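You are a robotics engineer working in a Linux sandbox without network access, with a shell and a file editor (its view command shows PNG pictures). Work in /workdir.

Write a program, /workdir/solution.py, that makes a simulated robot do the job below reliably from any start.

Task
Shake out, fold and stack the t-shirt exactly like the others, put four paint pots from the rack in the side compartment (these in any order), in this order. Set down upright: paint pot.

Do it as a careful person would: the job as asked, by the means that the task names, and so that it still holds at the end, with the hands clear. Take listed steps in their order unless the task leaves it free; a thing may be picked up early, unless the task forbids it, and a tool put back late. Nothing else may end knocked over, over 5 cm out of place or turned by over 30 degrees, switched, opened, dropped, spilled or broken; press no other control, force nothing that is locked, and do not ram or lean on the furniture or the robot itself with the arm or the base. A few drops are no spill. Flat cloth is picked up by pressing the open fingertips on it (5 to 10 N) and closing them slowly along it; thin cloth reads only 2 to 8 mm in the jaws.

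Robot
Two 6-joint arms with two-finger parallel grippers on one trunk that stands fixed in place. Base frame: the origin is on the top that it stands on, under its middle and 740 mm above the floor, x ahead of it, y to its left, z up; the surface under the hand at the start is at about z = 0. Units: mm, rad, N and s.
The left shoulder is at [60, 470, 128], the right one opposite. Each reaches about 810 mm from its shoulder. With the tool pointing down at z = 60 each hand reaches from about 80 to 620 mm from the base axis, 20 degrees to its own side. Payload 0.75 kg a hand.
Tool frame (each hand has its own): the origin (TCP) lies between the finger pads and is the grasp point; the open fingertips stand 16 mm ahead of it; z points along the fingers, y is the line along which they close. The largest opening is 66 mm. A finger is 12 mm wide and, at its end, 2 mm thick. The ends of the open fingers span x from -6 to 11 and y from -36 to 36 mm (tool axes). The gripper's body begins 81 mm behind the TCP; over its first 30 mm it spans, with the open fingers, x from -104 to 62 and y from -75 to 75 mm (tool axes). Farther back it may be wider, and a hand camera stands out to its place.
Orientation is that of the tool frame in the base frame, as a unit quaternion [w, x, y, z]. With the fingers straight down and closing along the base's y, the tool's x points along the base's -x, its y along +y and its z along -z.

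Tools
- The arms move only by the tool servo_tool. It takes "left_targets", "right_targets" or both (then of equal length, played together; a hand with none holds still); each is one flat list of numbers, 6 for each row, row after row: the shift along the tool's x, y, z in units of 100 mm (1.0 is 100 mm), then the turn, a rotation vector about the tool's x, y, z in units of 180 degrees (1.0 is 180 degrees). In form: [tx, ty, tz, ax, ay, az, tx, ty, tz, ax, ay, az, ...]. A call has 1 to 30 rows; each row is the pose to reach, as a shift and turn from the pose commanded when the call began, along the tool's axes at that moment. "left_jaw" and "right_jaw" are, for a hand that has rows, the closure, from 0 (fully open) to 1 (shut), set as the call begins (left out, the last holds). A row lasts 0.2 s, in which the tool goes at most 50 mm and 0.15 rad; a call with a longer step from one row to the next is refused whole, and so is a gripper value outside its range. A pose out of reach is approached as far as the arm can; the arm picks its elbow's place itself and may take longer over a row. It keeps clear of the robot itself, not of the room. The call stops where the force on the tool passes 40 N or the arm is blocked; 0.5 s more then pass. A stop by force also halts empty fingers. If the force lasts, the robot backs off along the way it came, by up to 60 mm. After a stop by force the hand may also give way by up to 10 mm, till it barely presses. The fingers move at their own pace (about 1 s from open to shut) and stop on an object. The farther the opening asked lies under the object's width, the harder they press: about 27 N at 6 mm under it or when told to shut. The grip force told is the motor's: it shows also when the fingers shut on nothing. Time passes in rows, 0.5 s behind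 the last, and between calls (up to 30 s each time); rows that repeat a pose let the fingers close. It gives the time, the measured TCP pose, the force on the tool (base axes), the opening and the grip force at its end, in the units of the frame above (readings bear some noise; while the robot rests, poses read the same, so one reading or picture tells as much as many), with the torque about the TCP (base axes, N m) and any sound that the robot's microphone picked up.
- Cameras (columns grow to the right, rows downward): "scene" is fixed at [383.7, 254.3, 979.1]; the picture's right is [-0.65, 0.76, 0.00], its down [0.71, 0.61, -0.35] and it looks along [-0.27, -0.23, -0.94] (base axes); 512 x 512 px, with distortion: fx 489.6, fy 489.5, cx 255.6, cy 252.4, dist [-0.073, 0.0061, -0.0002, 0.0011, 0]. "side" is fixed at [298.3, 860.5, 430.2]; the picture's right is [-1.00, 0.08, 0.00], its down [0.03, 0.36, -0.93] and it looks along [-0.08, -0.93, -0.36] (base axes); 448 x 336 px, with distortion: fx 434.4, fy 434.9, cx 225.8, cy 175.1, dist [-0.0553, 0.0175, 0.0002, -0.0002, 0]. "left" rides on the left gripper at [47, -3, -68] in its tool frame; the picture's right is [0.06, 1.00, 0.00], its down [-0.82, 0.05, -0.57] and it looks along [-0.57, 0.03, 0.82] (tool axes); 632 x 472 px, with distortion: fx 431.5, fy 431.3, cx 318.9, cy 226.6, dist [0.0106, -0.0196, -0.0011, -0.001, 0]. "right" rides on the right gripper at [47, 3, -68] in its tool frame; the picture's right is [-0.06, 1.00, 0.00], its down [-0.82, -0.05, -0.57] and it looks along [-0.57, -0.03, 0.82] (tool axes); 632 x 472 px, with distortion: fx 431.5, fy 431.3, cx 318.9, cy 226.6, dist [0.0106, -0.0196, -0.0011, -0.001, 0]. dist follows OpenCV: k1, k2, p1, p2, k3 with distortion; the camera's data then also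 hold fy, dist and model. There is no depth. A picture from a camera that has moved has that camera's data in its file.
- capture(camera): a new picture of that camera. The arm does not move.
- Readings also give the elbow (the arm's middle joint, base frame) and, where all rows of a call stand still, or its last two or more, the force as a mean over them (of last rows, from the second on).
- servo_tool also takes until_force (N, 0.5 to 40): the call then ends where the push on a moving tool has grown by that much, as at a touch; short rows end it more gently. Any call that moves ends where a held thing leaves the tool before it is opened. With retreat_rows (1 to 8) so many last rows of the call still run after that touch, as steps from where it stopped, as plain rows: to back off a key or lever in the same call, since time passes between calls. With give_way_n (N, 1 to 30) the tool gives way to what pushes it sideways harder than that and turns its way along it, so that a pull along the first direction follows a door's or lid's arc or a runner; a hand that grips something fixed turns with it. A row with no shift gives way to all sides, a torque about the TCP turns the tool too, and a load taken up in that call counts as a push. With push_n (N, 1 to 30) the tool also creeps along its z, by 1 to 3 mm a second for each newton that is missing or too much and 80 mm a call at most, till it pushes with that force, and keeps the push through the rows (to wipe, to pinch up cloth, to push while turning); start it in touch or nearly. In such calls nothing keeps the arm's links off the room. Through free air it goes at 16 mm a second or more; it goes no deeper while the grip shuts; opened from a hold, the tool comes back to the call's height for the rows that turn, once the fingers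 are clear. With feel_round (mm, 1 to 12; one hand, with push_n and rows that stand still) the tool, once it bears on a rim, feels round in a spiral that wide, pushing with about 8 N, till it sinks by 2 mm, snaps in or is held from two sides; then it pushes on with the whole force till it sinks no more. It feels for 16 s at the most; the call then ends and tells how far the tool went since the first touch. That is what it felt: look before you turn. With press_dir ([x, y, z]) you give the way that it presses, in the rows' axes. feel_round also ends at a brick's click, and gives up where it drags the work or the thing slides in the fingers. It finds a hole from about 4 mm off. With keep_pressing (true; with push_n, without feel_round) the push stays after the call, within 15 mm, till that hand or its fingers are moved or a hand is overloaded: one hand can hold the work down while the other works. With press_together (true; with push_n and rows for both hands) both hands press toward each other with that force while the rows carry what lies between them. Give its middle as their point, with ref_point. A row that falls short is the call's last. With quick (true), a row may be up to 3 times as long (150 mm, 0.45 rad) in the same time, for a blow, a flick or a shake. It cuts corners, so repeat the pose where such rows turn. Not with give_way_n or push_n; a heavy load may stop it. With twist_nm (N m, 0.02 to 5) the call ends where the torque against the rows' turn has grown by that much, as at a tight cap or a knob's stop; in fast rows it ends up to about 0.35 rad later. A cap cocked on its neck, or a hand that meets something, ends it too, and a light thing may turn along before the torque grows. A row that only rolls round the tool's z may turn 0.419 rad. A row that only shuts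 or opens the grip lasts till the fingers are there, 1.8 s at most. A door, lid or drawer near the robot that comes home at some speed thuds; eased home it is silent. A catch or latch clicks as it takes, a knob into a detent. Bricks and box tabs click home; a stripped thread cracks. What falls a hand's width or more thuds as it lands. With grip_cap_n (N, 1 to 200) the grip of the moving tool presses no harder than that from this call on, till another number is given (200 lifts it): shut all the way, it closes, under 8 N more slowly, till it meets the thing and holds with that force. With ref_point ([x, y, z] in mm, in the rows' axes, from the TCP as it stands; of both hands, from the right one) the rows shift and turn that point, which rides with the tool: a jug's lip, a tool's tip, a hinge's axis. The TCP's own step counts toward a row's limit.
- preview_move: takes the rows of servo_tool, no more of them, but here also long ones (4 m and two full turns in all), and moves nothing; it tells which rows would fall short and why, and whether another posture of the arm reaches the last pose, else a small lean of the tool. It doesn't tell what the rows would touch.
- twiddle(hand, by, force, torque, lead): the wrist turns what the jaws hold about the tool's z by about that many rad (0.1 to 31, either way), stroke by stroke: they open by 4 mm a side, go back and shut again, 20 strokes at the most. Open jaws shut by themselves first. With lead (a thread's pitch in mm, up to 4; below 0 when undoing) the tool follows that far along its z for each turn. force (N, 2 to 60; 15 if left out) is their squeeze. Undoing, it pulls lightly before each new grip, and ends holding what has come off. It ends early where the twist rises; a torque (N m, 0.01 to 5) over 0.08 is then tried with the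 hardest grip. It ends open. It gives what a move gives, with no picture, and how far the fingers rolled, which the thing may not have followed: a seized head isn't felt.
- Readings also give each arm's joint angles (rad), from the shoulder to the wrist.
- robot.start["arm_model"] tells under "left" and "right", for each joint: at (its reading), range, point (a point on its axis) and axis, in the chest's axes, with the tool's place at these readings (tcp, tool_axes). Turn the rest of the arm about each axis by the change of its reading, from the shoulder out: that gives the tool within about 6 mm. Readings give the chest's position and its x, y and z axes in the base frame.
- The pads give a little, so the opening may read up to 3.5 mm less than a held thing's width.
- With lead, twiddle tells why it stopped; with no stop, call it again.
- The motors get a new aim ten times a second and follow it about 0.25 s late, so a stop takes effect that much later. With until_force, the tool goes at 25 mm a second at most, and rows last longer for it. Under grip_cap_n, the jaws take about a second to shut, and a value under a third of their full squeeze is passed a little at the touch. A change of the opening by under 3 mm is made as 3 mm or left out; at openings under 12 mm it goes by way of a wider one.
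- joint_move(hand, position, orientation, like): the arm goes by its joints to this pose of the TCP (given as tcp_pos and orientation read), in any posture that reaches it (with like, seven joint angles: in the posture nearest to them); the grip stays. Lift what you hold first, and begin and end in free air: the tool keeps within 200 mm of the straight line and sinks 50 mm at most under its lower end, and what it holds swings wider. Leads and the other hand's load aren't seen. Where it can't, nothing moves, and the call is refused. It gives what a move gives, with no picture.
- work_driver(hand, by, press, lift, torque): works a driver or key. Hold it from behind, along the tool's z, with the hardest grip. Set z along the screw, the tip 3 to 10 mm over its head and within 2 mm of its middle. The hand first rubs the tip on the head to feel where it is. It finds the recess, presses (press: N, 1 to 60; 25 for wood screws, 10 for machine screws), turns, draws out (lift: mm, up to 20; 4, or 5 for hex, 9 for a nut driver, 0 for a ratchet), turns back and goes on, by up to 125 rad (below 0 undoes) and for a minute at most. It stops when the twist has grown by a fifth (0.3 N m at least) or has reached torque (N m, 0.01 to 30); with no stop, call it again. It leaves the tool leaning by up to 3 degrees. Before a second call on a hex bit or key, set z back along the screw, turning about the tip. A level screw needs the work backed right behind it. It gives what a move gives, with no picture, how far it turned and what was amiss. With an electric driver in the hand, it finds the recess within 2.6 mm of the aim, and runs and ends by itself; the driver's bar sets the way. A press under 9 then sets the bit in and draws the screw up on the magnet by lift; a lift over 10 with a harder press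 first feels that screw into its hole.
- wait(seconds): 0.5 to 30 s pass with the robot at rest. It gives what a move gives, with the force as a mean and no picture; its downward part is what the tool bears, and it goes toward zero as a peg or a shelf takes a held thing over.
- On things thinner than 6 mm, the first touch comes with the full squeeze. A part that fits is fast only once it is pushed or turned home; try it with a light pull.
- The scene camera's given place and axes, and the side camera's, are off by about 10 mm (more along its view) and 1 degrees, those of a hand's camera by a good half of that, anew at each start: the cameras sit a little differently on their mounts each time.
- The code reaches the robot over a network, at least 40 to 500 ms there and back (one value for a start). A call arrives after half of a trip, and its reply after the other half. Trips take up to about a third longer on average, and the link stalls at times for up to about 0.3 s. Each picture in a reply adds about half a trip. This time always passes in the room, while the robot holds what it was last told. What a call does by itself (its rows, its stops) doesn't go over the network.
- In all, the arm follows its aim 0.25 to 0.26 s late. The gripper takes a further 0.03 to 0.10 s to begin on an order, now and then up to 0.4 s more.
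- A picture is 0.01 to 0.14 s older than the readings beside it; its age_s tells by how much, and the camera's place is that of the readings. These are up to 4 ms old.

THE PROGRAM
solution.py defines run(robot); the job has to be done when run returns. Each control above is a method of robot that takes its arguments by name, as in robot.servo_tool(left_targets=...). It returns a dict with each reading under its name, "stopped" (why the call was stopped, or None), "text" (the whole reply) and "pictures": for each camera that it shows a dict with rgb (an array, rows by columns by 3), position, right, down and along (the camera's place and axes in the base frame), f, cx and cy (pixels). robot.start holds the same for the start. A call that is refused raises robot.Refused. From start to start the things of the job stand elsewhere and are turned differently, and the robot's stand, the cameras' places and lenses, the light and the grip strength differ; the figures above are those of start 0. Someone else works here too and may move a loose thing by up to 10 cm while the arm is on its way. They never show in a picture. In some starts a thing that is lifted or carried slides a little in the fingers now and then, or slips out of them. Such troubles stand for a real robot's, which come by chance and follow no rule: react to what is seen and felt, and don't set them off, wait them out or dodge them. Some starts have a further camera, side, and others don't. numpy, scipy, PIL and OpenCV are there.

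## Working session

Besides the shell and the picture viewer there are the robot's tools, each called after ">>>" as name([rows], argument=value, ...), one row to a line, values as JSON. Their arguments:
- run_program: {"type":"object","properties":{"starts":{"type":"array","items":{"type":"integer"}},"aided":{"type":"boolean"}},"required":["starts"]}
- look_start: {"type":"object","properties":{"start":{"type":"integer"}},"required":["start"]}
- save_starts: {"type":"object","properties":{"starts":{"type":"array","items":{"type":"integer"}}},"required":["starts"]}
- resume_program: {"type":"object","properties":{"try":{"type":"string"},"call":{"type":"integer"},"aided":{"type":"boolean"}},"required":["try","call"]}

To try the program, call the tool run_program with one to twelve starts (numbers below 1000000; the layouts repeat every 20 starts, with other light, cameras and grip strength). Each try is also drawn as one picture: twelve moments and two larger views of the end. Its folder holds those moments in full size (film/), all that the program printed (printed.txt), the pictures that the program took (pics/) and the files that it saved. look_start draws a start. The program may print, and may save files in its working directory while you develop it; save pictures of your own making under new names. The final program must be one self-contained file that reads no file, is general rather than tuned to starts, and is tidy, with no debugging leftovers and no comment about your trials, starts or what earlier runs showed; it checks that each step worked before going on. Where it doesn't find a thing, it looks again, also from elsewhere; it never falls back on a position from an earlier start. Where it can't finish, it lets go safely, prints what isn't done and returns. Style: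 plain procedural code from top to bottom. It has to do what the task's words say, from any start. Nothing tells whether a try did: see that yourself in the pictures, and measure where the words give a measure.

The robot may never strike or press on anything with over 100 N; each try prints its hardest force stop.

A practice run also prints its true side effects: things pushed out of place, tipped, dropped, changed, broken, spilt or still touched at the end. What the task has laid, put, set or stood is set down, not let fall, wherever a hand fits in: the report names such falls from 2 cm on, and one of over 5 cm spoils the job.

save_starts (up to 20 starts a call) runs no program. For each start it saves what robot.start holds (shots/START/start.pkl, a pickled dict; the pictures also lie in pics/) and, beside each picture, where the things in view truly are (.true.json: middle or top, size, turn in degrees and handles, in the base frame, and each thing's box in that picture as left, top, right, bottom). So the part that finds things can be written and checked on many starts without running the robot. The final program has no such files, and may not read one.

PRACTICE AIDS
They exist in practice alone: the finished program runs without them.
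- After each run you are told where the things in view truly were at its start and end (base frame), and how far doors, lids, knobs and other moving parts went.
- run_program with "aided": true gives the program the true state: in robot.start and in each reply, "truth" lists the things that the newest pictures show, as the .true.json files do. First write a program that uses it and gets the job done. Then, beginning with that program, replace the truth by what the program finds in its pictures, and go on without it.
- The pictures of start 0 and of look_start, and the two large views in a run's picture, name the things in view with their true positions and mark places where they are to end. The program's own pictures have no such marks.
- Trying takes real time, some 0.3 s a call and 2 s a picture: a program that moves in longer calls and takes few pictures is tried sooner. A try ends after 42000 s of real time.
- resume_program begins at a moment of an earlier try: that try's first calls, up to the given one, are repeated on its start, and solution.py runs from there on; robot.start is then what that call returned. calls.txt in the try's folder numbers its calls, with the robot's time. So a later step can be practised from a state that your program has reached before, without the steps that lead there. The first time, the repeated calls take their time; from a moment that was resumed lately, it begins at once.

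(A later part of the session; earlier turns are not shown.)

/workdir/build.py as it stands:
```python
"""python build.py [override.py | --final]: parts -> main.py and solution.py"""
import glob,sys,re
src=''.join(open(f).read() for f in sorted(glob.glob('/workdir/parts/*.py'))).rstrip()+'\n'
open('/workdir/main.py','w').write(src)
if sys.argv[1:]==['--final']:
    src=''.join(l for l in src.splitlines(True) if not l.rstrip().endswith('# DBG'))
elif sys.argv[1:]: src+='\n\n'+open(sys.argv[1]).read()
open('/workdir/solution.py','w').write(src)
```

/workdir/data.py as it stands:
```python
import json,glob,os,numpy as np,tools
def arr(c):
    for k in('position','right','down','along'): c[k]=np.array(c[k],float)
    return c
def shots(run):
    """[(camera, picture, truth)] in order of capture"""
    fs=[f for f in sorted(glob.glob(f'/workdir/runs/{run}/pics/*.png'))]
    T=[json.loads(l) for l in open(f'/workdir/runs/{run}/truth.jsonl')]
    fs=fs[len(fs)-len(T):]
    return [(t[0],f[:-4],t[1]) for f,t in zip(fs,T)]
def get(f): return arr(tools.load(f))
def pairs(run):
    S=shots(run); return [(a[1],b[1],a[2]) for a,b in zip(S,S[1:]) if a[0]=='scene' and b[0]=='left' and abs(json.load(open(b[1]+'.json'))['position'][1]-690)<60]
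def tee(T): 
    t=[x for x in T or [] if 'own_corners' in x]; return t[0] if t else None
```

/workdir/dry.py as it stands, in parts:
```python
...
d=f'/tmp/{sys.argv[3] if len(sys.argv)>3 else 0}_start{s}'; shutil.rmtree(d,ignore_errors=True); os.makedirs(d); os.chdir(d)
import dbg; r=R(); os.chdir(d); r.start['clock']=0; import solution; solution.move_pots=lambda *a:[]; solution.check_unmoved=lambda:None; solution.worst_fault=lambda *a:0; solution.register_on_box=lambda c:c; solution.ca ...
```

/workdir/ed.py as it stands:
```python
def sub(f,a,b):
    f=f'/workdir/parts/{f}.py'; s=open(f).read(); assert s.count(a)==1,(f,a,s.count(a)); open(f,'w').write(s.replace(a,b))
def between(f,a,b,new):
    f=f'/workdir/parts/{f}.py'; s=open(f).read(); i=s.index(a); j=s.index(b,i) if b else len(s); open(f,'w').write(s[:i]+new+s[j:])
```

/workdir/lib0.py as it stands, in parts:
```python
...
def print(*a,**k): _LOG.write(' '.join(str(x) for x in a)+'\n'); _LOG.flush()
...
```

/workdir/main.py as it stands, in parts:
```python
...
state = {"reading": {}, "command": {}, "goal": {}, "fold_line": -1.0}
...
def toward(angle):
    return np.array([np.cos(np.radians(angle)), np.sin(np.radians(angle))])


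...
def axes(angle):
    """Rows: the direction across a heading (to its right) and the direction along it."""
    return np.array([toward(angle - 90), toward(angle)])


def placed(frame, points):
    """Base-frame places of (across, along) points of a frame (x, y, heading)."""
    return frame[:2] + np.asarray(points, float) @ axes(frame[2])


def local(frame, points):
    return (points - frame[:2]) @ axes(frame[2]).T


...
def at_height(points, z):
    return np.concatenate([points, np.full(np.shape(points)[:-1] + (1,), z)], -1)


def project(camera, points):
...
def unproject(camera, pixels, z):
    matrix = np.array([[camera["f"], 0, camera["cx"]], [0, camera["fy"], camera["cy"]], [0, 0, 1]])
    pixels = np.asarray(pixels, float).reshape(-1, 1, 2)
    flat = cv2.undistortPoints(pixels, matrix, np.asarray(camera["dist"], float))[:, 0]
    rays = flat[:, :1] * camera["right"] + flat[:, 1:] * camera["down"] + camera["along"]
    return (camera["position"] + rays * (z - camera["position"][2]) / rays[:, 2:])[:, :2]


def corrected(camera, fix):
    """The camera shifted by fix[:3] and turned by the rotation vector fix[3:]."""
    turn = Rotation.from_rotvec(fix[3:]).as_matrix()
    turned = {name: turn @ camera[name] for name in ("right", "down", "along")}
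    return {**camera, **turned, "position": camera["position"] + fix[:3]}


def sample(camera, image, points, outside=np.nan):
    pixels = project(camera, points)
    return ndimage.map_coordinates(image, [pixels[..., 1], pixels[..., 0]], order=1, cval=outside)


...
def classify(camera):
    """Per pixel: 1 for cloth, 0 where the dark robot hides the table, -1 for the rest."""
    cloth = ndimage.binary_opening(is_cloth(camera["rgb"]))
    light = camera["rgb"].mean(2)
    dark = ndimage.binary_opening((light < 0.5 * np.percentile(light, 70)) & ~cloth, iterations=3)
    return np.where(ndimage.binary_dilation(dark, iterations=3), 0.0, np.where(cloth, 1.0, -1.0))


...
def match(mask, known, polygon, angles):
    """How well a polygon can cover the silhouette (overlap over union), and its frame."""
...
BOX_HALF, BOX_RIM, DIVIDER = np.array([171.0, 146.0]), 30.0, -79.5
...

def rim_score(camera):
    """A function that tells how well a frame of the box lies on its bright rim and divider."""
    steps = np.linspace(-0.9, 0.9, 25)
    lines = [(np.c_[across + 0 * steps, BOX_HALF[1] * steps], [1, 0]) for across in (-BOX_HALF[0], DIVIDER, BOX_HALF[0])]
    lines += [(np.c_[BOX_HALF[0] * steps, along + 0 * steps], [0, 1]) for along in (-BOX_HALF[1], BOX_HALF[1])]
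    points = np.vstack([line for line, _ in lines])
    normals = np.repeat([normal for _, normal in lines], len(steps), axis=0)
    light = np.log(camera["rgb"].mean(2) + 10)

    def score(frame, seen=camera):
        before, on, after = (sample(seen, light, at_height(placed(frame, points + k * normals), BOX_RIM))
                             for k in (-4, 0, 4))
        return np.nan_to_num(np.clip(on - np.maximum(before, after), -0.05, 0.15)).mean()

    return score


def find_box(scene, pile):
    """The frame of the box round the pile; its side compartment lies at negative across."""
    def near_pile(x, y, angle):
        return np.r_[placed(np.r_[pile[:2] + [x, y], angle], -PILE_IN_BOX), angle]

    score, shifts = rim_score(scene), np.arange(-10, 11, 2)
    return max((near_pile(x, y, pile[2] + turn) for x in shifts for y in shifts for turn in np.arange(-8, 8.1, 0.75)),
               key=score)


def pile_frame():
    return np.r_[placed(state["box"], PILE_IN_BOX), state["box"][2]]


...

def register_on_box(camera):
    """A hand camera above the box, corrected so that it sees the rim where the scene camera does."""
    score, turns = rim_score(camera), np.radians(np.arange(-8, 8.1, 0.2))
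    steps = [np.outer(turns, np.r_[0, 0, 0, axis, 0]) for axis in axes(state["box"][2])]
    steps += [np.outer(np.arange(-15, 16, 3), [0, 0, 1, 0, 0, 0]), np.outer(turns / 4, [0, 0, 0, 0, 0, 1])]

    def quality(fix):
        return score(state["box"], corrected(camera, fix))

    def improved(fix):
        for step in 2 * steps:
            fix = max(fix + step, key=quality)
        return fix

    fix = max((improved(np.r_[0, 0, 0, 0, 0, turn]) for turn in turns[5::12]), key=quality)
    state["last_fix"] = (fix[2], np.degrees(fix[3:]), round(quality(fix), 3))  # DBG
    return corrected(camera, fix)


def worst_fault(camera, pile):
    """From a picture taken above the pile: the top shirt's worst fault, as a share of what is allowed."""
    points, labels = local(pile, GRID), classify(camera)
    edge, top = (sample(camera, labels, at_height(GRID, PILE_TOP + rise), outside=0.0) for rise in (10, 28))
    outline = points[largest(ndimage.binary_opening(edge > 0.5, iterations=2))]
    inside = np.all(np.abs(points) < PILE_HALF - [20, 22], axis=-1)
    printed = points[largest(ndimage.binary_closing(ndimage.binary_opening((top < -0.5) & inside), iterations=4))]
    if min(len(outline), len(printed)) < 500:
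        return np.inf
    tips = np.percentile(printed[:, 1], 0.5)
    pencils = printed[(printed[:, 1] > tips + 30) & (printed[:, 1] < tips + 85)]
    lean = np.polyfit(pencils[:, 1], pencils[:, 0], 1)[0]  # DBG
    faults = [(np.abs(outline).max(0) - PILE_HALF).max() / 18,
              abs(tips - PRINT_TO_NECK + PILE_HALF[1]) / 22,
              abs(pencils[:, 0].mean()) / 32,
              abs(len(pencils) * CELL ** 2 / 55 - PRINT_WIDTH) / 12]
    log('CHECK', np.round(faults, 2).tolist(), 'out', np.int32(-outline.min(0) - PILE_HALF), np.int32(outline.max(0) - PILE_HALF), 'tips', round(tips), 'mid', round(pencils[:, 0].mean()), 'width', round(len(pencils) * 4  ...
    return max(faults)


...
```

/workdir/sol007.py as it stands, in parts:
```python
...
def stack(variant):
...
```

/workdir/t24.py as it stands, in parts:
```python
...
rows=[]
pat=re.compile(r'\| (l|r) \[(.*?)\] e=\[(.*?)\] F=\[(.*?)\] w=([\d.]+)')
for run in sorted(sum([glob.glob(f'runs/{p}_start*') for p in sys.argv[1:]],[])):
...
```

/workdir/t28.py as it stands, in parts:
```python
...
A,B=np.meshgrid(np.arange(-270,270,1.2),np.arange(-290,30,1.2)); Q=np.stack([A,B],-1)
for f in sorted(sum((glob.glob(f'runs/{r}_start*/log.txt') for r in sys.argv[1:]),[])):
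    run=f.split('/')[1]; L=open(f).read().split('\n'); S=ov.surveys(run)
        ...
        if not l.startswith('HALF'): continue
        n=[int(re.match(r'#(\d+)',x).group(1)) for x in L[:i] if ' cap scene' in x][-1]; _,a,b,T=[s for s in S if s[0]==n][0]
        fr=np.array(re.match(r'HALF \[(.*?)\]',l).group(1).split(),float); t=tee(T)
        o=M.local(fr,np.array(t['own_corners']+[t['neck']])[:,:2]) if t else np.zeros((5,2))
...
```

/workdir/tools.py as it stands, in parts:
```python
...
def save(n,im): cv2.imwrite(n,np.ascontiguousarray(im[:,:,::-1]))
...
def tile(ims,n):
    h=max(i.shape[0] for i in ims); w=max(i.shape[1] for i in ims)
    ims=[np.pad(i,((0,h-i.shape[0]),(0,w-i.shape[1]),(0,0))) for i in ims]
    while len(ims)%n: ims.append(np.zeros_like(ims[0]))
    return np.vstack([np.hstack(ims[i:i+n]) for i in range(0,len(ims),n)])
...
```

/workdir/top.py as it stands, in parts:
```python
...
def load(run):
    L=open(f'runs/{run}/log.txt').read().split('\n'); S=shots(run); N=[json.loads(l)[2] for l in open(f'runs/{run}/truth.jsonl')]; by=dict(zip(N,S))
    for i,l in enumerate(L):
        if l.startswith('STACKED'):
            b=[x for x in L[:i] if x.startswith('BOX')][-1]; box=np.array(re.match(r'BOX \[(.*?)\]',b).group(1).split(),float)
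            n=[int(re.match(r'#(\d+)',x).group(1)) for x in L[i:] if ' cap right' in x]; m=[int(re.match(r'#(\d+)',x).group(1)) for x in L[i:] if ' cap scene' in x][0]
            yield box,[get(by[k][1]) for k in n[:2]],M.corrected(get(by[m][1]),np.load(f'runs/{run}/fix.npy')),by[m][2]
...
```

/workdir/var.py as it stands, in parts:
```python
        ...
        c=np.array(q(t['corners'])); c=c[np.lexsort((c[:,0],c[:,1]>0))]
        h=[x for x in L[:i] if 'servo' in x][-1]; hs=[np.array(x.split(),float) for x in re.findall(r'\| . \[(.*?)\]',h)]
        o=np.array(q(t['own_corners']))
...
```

View /workdir/v/a.png

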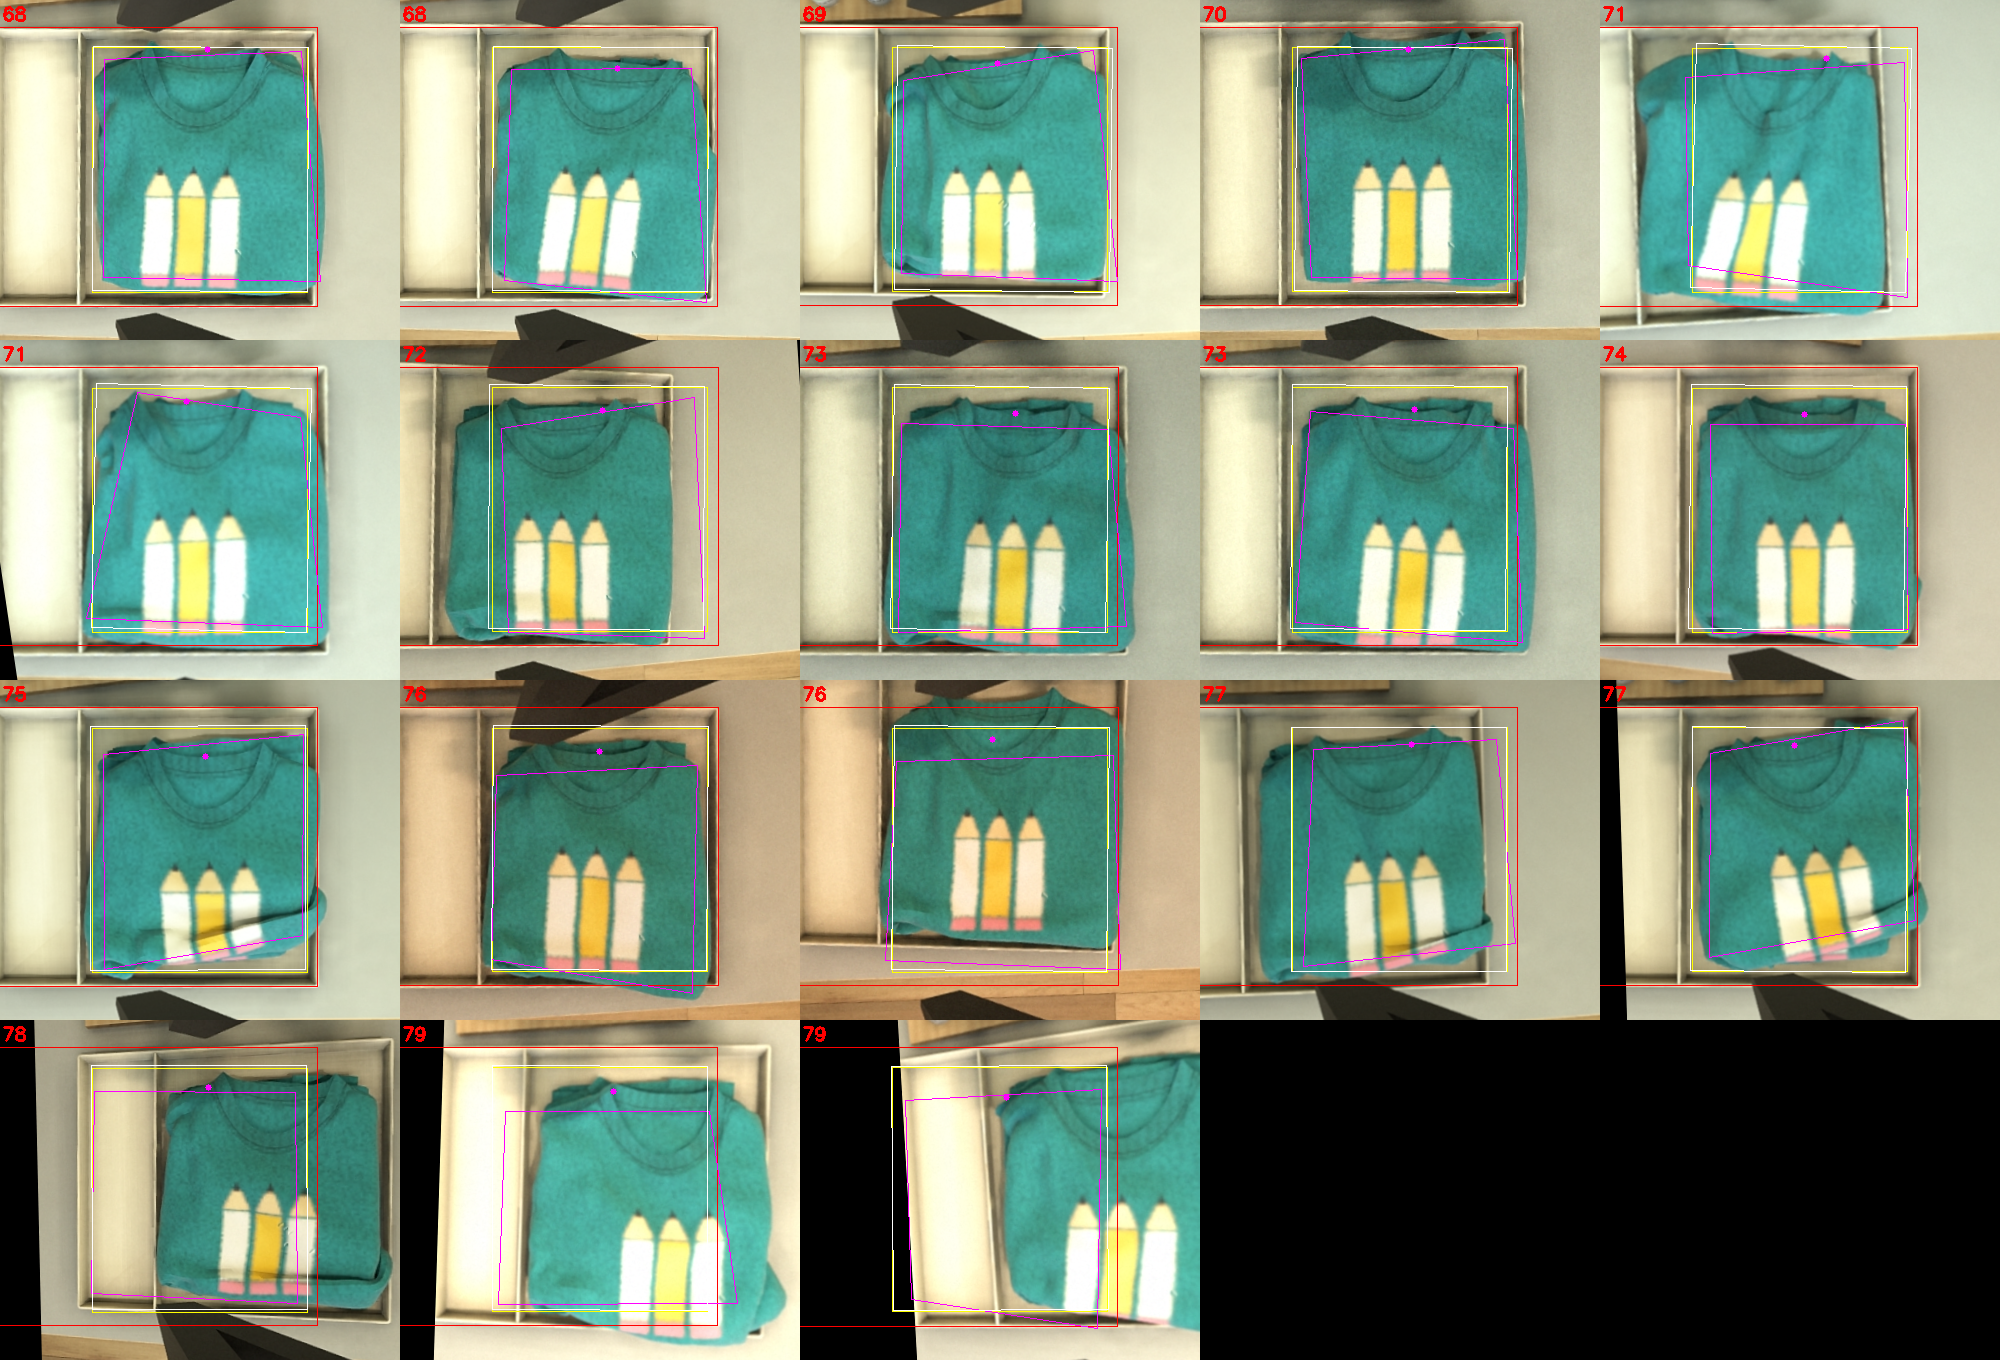

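```bash
cd /workdir; cat > t29.py <<'E'
import sys,re,json,glob,numpy as np,cv2,main as M
from data import *; from tools import tile,save
ims=[]
A,B=np.meshgrid(np.arange(-60,60,.6),np.arange(-310,50,.6)); Q=np.stack([A,B],-1)
for f in sorted(sum((glob.glob(f'runs/{r}_start*/log.txt') for r in sys.argv[1:]),[])):
    run=f.split('/')[1]; L=open(f).read().split('\n'); R=[json.loads(l) for l in open(f'runs/{run}/truth.jsonl')]; by=dict(zip([x[2] for x in R],shots(run)))
    for i,l in enumerate(L):
        if 'P hold' not in l: continue
        j=[k for k in range(i) if L[k].startswith('HALF')][-1]; fr=np.array(re.match(r'HALF \[(.*?)\]',L[j]).group(1).split(),float)
        k=[k for k in range(j,i) if ' cap scene' in L[k]][0]; n=int(re.match(r'#(\d+)',L[k]).group(1))
        cam=M.corrected(get(by[n][1]),np.load(f'runs/{run}/fix.npy'))
        P=M.at_height(M.placed(fr,Q+[-95,0]),20.); uv=M.project(cam,P).astype(np.float32); im=cv2.remap(cam['rgb'],uv[...,0],uv[...,1],cv2.INTER_CUBIC)
        hs=[np.array(x.split(),float) for x in re.findall(r'\| . \[(.*?)\]',L[k-1])]
        for h,w in zip(hs,[float(x) for x in re.findall(r'w=([\d.]+)',L[k-1])]):
            for s in (-1,1):
                p=np.r_[h[:2]+s*w/2*M.toward(fr[2]),h[2]-14]; q=M.local(fr,M.unproject(cam,M.project(cam,p),20.)[0])
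                cv2.line(im,(0,int((q[1]+310)/.6)),(30,int((q[1]+310)/.6)),(255,0,0))
        cv2.putText(im,run[9:],(2,20),0,.6,(255,0,0),2); ims.append(im)
save('v/a.png',tile(ims,10))
E
python t29.py 036
```

```text
(no output)
```

View /workdir/v/a.png

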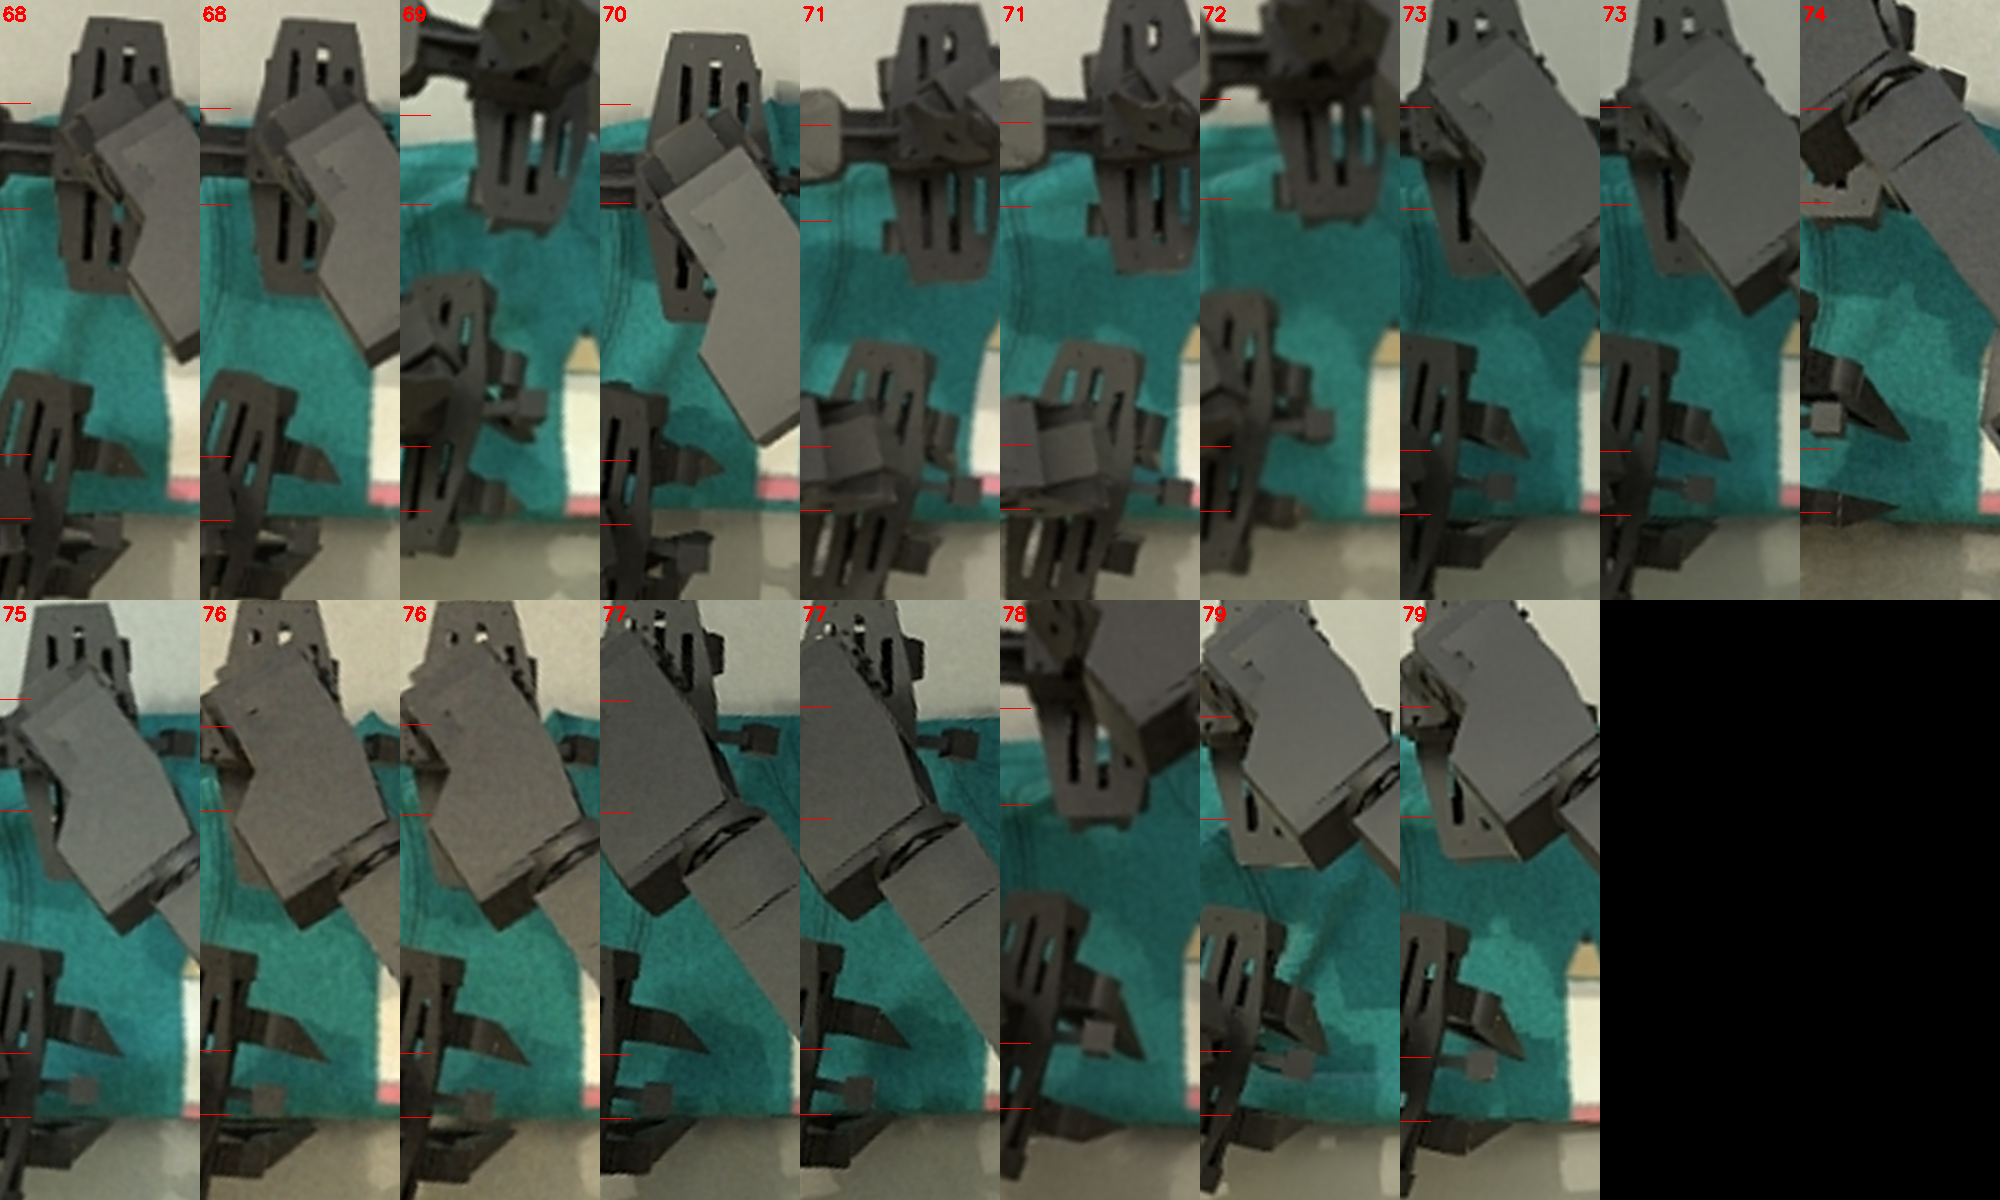

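```bash
cd /workdir; cat > t30.py <<'E'
import sys,re,json,glob,numpy as np,cv2,main as M,pickle
from data import *
S=[]
for f in sorted(sum((glob.glob(f'runs/{r}_start*/log.txt') for r in sys.argv[1:]),[])):
    run=f.split('/')[1]; L=open(f).read().split('\n'); R=[json.loads(l) for l in open(f'runs/{run}/truth.jsonl')]; by=dict(zip([x[2] for x in R],shots(run)))
    for i,l in enumerate(L):
        if l.startswith('STACKED p'):
            ns=[int(re.match(r'#(\d+)',x).group(1)) for x in L[i:] if ' cap right' in x]
            if not ns: continue
            n=ns[0]; m=[k for c,T,k in R if c=='scene' and k<n][-1]
            b=[x for x in L[:i] if x.startswith('BOX')][-1]; box=np.array(re.match(r'BOX \[(.*?)\]',b).group(1).split(),float)
            T=[x for c,T,k in R if k<=n+1 for x in T or []]; t=[x for x in T if 'neck' in x]; p=[x for x in T if x['name']=='folded t-shirt' and x['centre'][2]>30]
            S.append(dict(name=run[1:3]+'_'+run[9:],box=box,cam=get(by[n][1]),scene=M.corrected(get(by[m][1]),np.load(f'runs/{run}/fix.npy')),t=t[-1] if t else None,p=p[-1] if p else None))
pickle.dump(S,open('/tmp/stacks.pkl','wb')); print(len(S))
E
python t30.py 035 036; cat > t31.py <<'E'
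import sys,pickle,numpy as np,cv2,main as M
from tools import tile,save
S=pickle.load(open('/tmp/stacks.pkl','rb')); ims=[]
A,B=np.meshgrid(np.arange(-240,160,1.2),np.arange(-175,175,1.2)); Q=np.stack([A,B],-1); px=lambda q:np.int32((q+[240,175])/1.2)
for s in S:
    M.state['box']=s['box']; cam=M.register_on_box(s['cam']) if sys.argv[1]=='hand' else s['scene']; print(s['name'],M.state.get('last_fix'))
    P=M.at_height(M.placed(M.pile_frame(),Q),30.); uv=M.project(cam,P).astype(np.float32); im=cv2.remap(cam['rgb'],uv[...,0],uv[...,1],cv2.INTER_LINEAR)
    for x in (-171,-79.5,171):
        for y in (-146,146): cv2.drawMarker(im,tuple(px(np.array([x,y])-M.PILE_IN_BOX).tolist()),(255,0,0),0,14,1)
    cv2.putText(im,s['name'],(2,14),0,.5,(255,0,0),2); ims.append(im)
save('v/a.png',tile(ims,6))
E
python - <<'E'
from ed import *
between('d_box','def rim_score','def find_box','''def rim_lines():
    """Points along the box's rim and divider in its own frame, and the direction toward the pile at each."""
    steps = np.linspace(-0.9, 0.9, 25)
    lines = [np.c_[across + 0 * steps, BOX_HALF[1] * steps] for across in (-BOX_HALF[0], DIVIDER, BOX_HALF[0])]
    lines += [np.c_[BOX_HALF[0] * steps, along + 0 * steps] for along in (-BOX_HALF[1], BOX_HALF[1])]
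    return np.vstack(lines), np.repeat([[1, 0], [1, 0], [-1, 0], [0, 1], [0, -1]], len(steps), axis=0)


def rim_steps(camera, light, frame):
    """By how much the box's rim in this frame is brighter than what lies inside it and outside it."""
    points, inward = RIM_LINES
    inner, on, outer = sample(camera, light, at_height(placed(frame, [points + k * inward for k in (4, 0, -4)]), BOX_RIM))
    return on - inner, on - outer


RIM_LINES = rim_lines()


def rim_score(camera):
    """A function that tells how well a frame of the box lies on its bright rim and divider."""
    light = np.log(camera["rgb"].mean(2) + 10)
    return lambda frame: np.nan_to_num(np.clip(np.minimum(*rim_steps(camera, light, frame)), -0.05, 0.15)).mean()


''')
between('d_box','def register_on_box','def worst_fault','''def register_on_box(camera):
    """A hand camera above the box, corrected so that it sees the rim where the scene camera does."""
    light = np.log(camera["rgb"].mean(2) + 10)
    light[ndimage.binary_dilation(classify(camera) >= 0, iterations=1)] = np.nan
    turns = np.radians(np.arange(-6, 6.1, 0.15))
    steps = [np.outer(turns, np.r_[0, 0, 0, axis, 0]) for axis in axes(state["box"][2])]
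    steps += [np.outer(np.arange(-9, 10, 3), [0, 0, 1, 0, 0, 0]), np.outer(turns[::4] / 4, [0, 0, 0, 0, 0, 1])]

    def quality(fix):
        inner, outer = rim_steps(corrected(camera, fix), light, state["box"])
        score = np.nan_to_num(np.clip(inner, -0.1, 0.15)) + np.nan_to_num(np.clip(outer, -0.15, 0.1))
        return score.mean() - 0.5 * np.sum(fix[3:] ** 2) - 3e-5 * fix[2] ** 2

    def improved(fix):
        for step in 2 * steps:
            fix = max(fix + step, key=quality)
        return fix

    fix = max((improved(np.r_[0, 0, 0, 0, 0, turn]) for turn in turns[::10]), key=quality)
    state["last_fix"] = (fix[2], np.degrees(fix[3:]), round(quality(fix), 3))  # DBG
    return corrected(camera, fix)


''')
E
python build.py; time python t31.py hand
```

```text
25
35_56 (3.0, array([ 0.4,  0. , -1.6]), 0.11)
35_57 (3.0, array([-3.8, -3.1,  3.3]), 0.034)
35_59 (0.0, array([ 0.2, -1.3,  3.2]), 0.123)
35_60 (-3.0, array([-1.5,  1.5, -1.2]), 0.107)
35_61 (0.0, array([ 1. , -0.6, -1.5]), 0.131)
35_63 (-3.0, array([-2.1, -0.3, -0.1]), 0.102)
35_65 (-3.0, array([-2.4,  1.3, -0.4]), 0.09)
36_68 (0.0, array([ 0.9, -1.5, -0.3]), 0.119)
36_68 (0.0, array([ 0.9, -1.7, -0.1]), 0.099)
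36_69 (0.0, array([1.9, 3.4, 3.2]), 0.053)
36_70 (0.0, array([-1.4,  0.1, -1.6]), 0.114)
36_71 (0.0, array([-2.1, -1.1, -5.7]), 0.053)
36_71 (-6.0, array([-1.8, -1. , -5.5]), 0.077)
36_72 (3.0, array([-0.8,  2. , -3.3]), 0.069)
36_73 (0.0, array([-1.6, -0. , -2.8]), 0.102)
36_73 (0.0, array([-1.6, -0.2, -2.1]), 0.119)
36_74 (-3.0, array([0.8, 0.5, 1.8]), 0.182)
36_75 (3.0, array([ 0.9, -0.1,  1.8]), 0.152)
36_76 (3.0, array([ 0.1,  0.8, -2.7]), 0.133)
36_76 (3.0, array([ 0.1,  0.6, -2.7]), 0.114)
36_77 (-6.0, array([-3.7, -0.6,  1.7]), 0.07)
36_77 (-9.0, array([-3.7, -0.7,  1.4]), 0.081)
36_78 (0.0, array([ 3.6, -1.6,  2.1]), 0.085)
36_79 (-3.0, array([-0.3, -2. ,  3.3]), 0.065)
36_79 (6.0, array([ 0.8, -2.2,  3.6]), 0.07)
real	0m10.486s
user	0m10.488s
sys	0m0.128s
```

View /workdir/v/a.png

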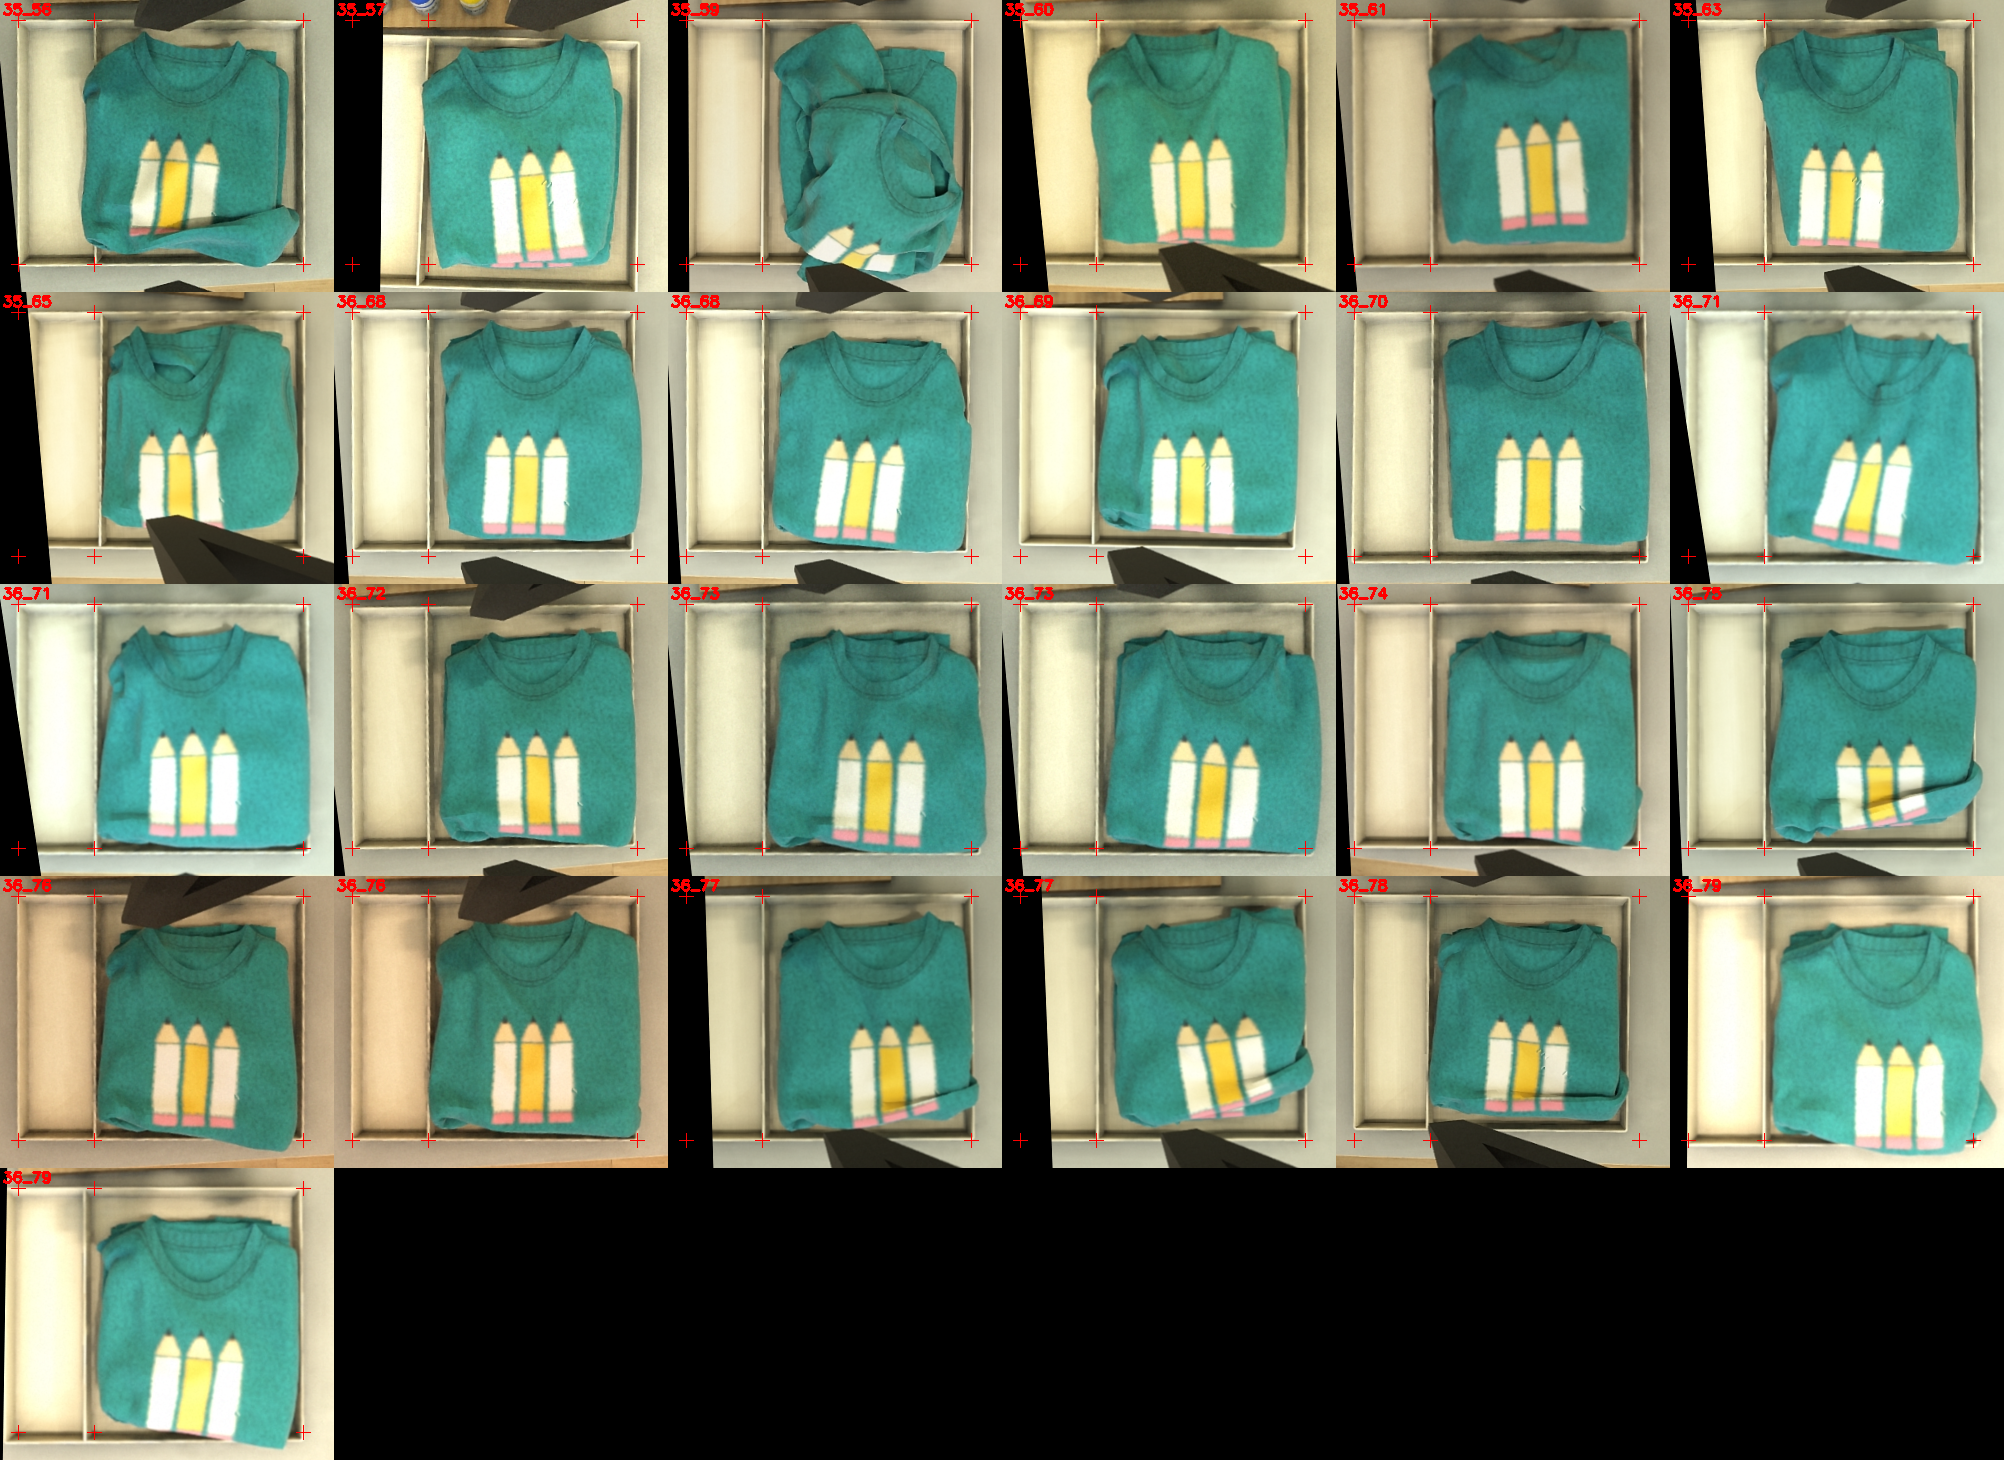

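```bash
cd /workdir; python - <<'E'
from ed import *
sub('d_box','''    fix = max((improved(np.r_[0, 0, 0, 0, 0, turn]) for turn in turns[::10]), key=quality)
''','''    fix = max((improved(np.r_[0, 0, rise, 0, 0, turn]) for rise in range(-24, 25, 12) for turn in turns[::10]), key=quality)
''')
sub('d_box',' - 3e-5 * fix[2] ** 2','')
E
python build.py; time python t31.py hand
```

```text
35_56 (3.0, array([ 0.4,  0. , -1.6]), 0.11)
35_57 (-9.0, array([-4.2,  0.1,  1.5]), 0.061)
35_59 (0.0, array([ 0.2, -1.3,  3.2]), 0.123)
35_60 (-3.0, array([-1.5,  1.5, -1.2]), 0.107)
35_61 (0.0, array([ 1. , -0.6, -1.5]), 0.131)
35_63 (-3.0, array([-2.1, -0.3, -0.1]), 0.102)
35_65 (9.0, array([-2. ,  0.9, -1. ]), 0.108)
36_68 (0.0, array([ 0.9, -1.5, -0.3]), 0.119)
36_68 (12.0, array([ 0.4, -2.1, -0.6]), 0.137)
36_69 (24.0, array([0.9, 2.6, 2.4]), 0.102)
36_70 (-12.0, array([-0.9,  0.6, -1.8]), 0.157)
36_71 (-15.0, array([-1.5, -0.6, -5.2]), 0.125)
36_71 (-15.0, array([-1.5, -0.6, -5.4]), 0.135)
36_72 (12.0, array([-1.2,  2. , -2.8]), 0.149)
36_73 (-12.0, array([-1.2,  0.4, -2.8]), 0.143)
36_73 (-12.0, array([-1.2,  0.3, -2.2]), 0.17)
36_74 (-3.0, array([0.8, 0.5, 1.8]), 0.182)
36_75 (3.0, array([ 0.9, -0.1,  1.8]), 0.152)
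36_76 (3.0, array([ 0.1,  0.8, -2.7]), 0.133)
36_76 (3.0, array([ 0.1,  0.6, -2.7]), 0.114)
36_77 (-9.0, array([-3.6, -0.7,  1.8]), 0.089)
36_77 (-9.0, array([-3.7, -0.7,  1.4]), 0.083)
36_78 (24.0, array([ 2.5, -2.4,  2. ]), 0.131)
36_79 (-12.0, array([-0.1, -1.5,  3.2]), 0.095)
36_79 (-12.0, array([ 0. , -1.5,  3.9]), 0.148)
real	0m46.071s
user	0m45.910s
sys	0m0.150s
```

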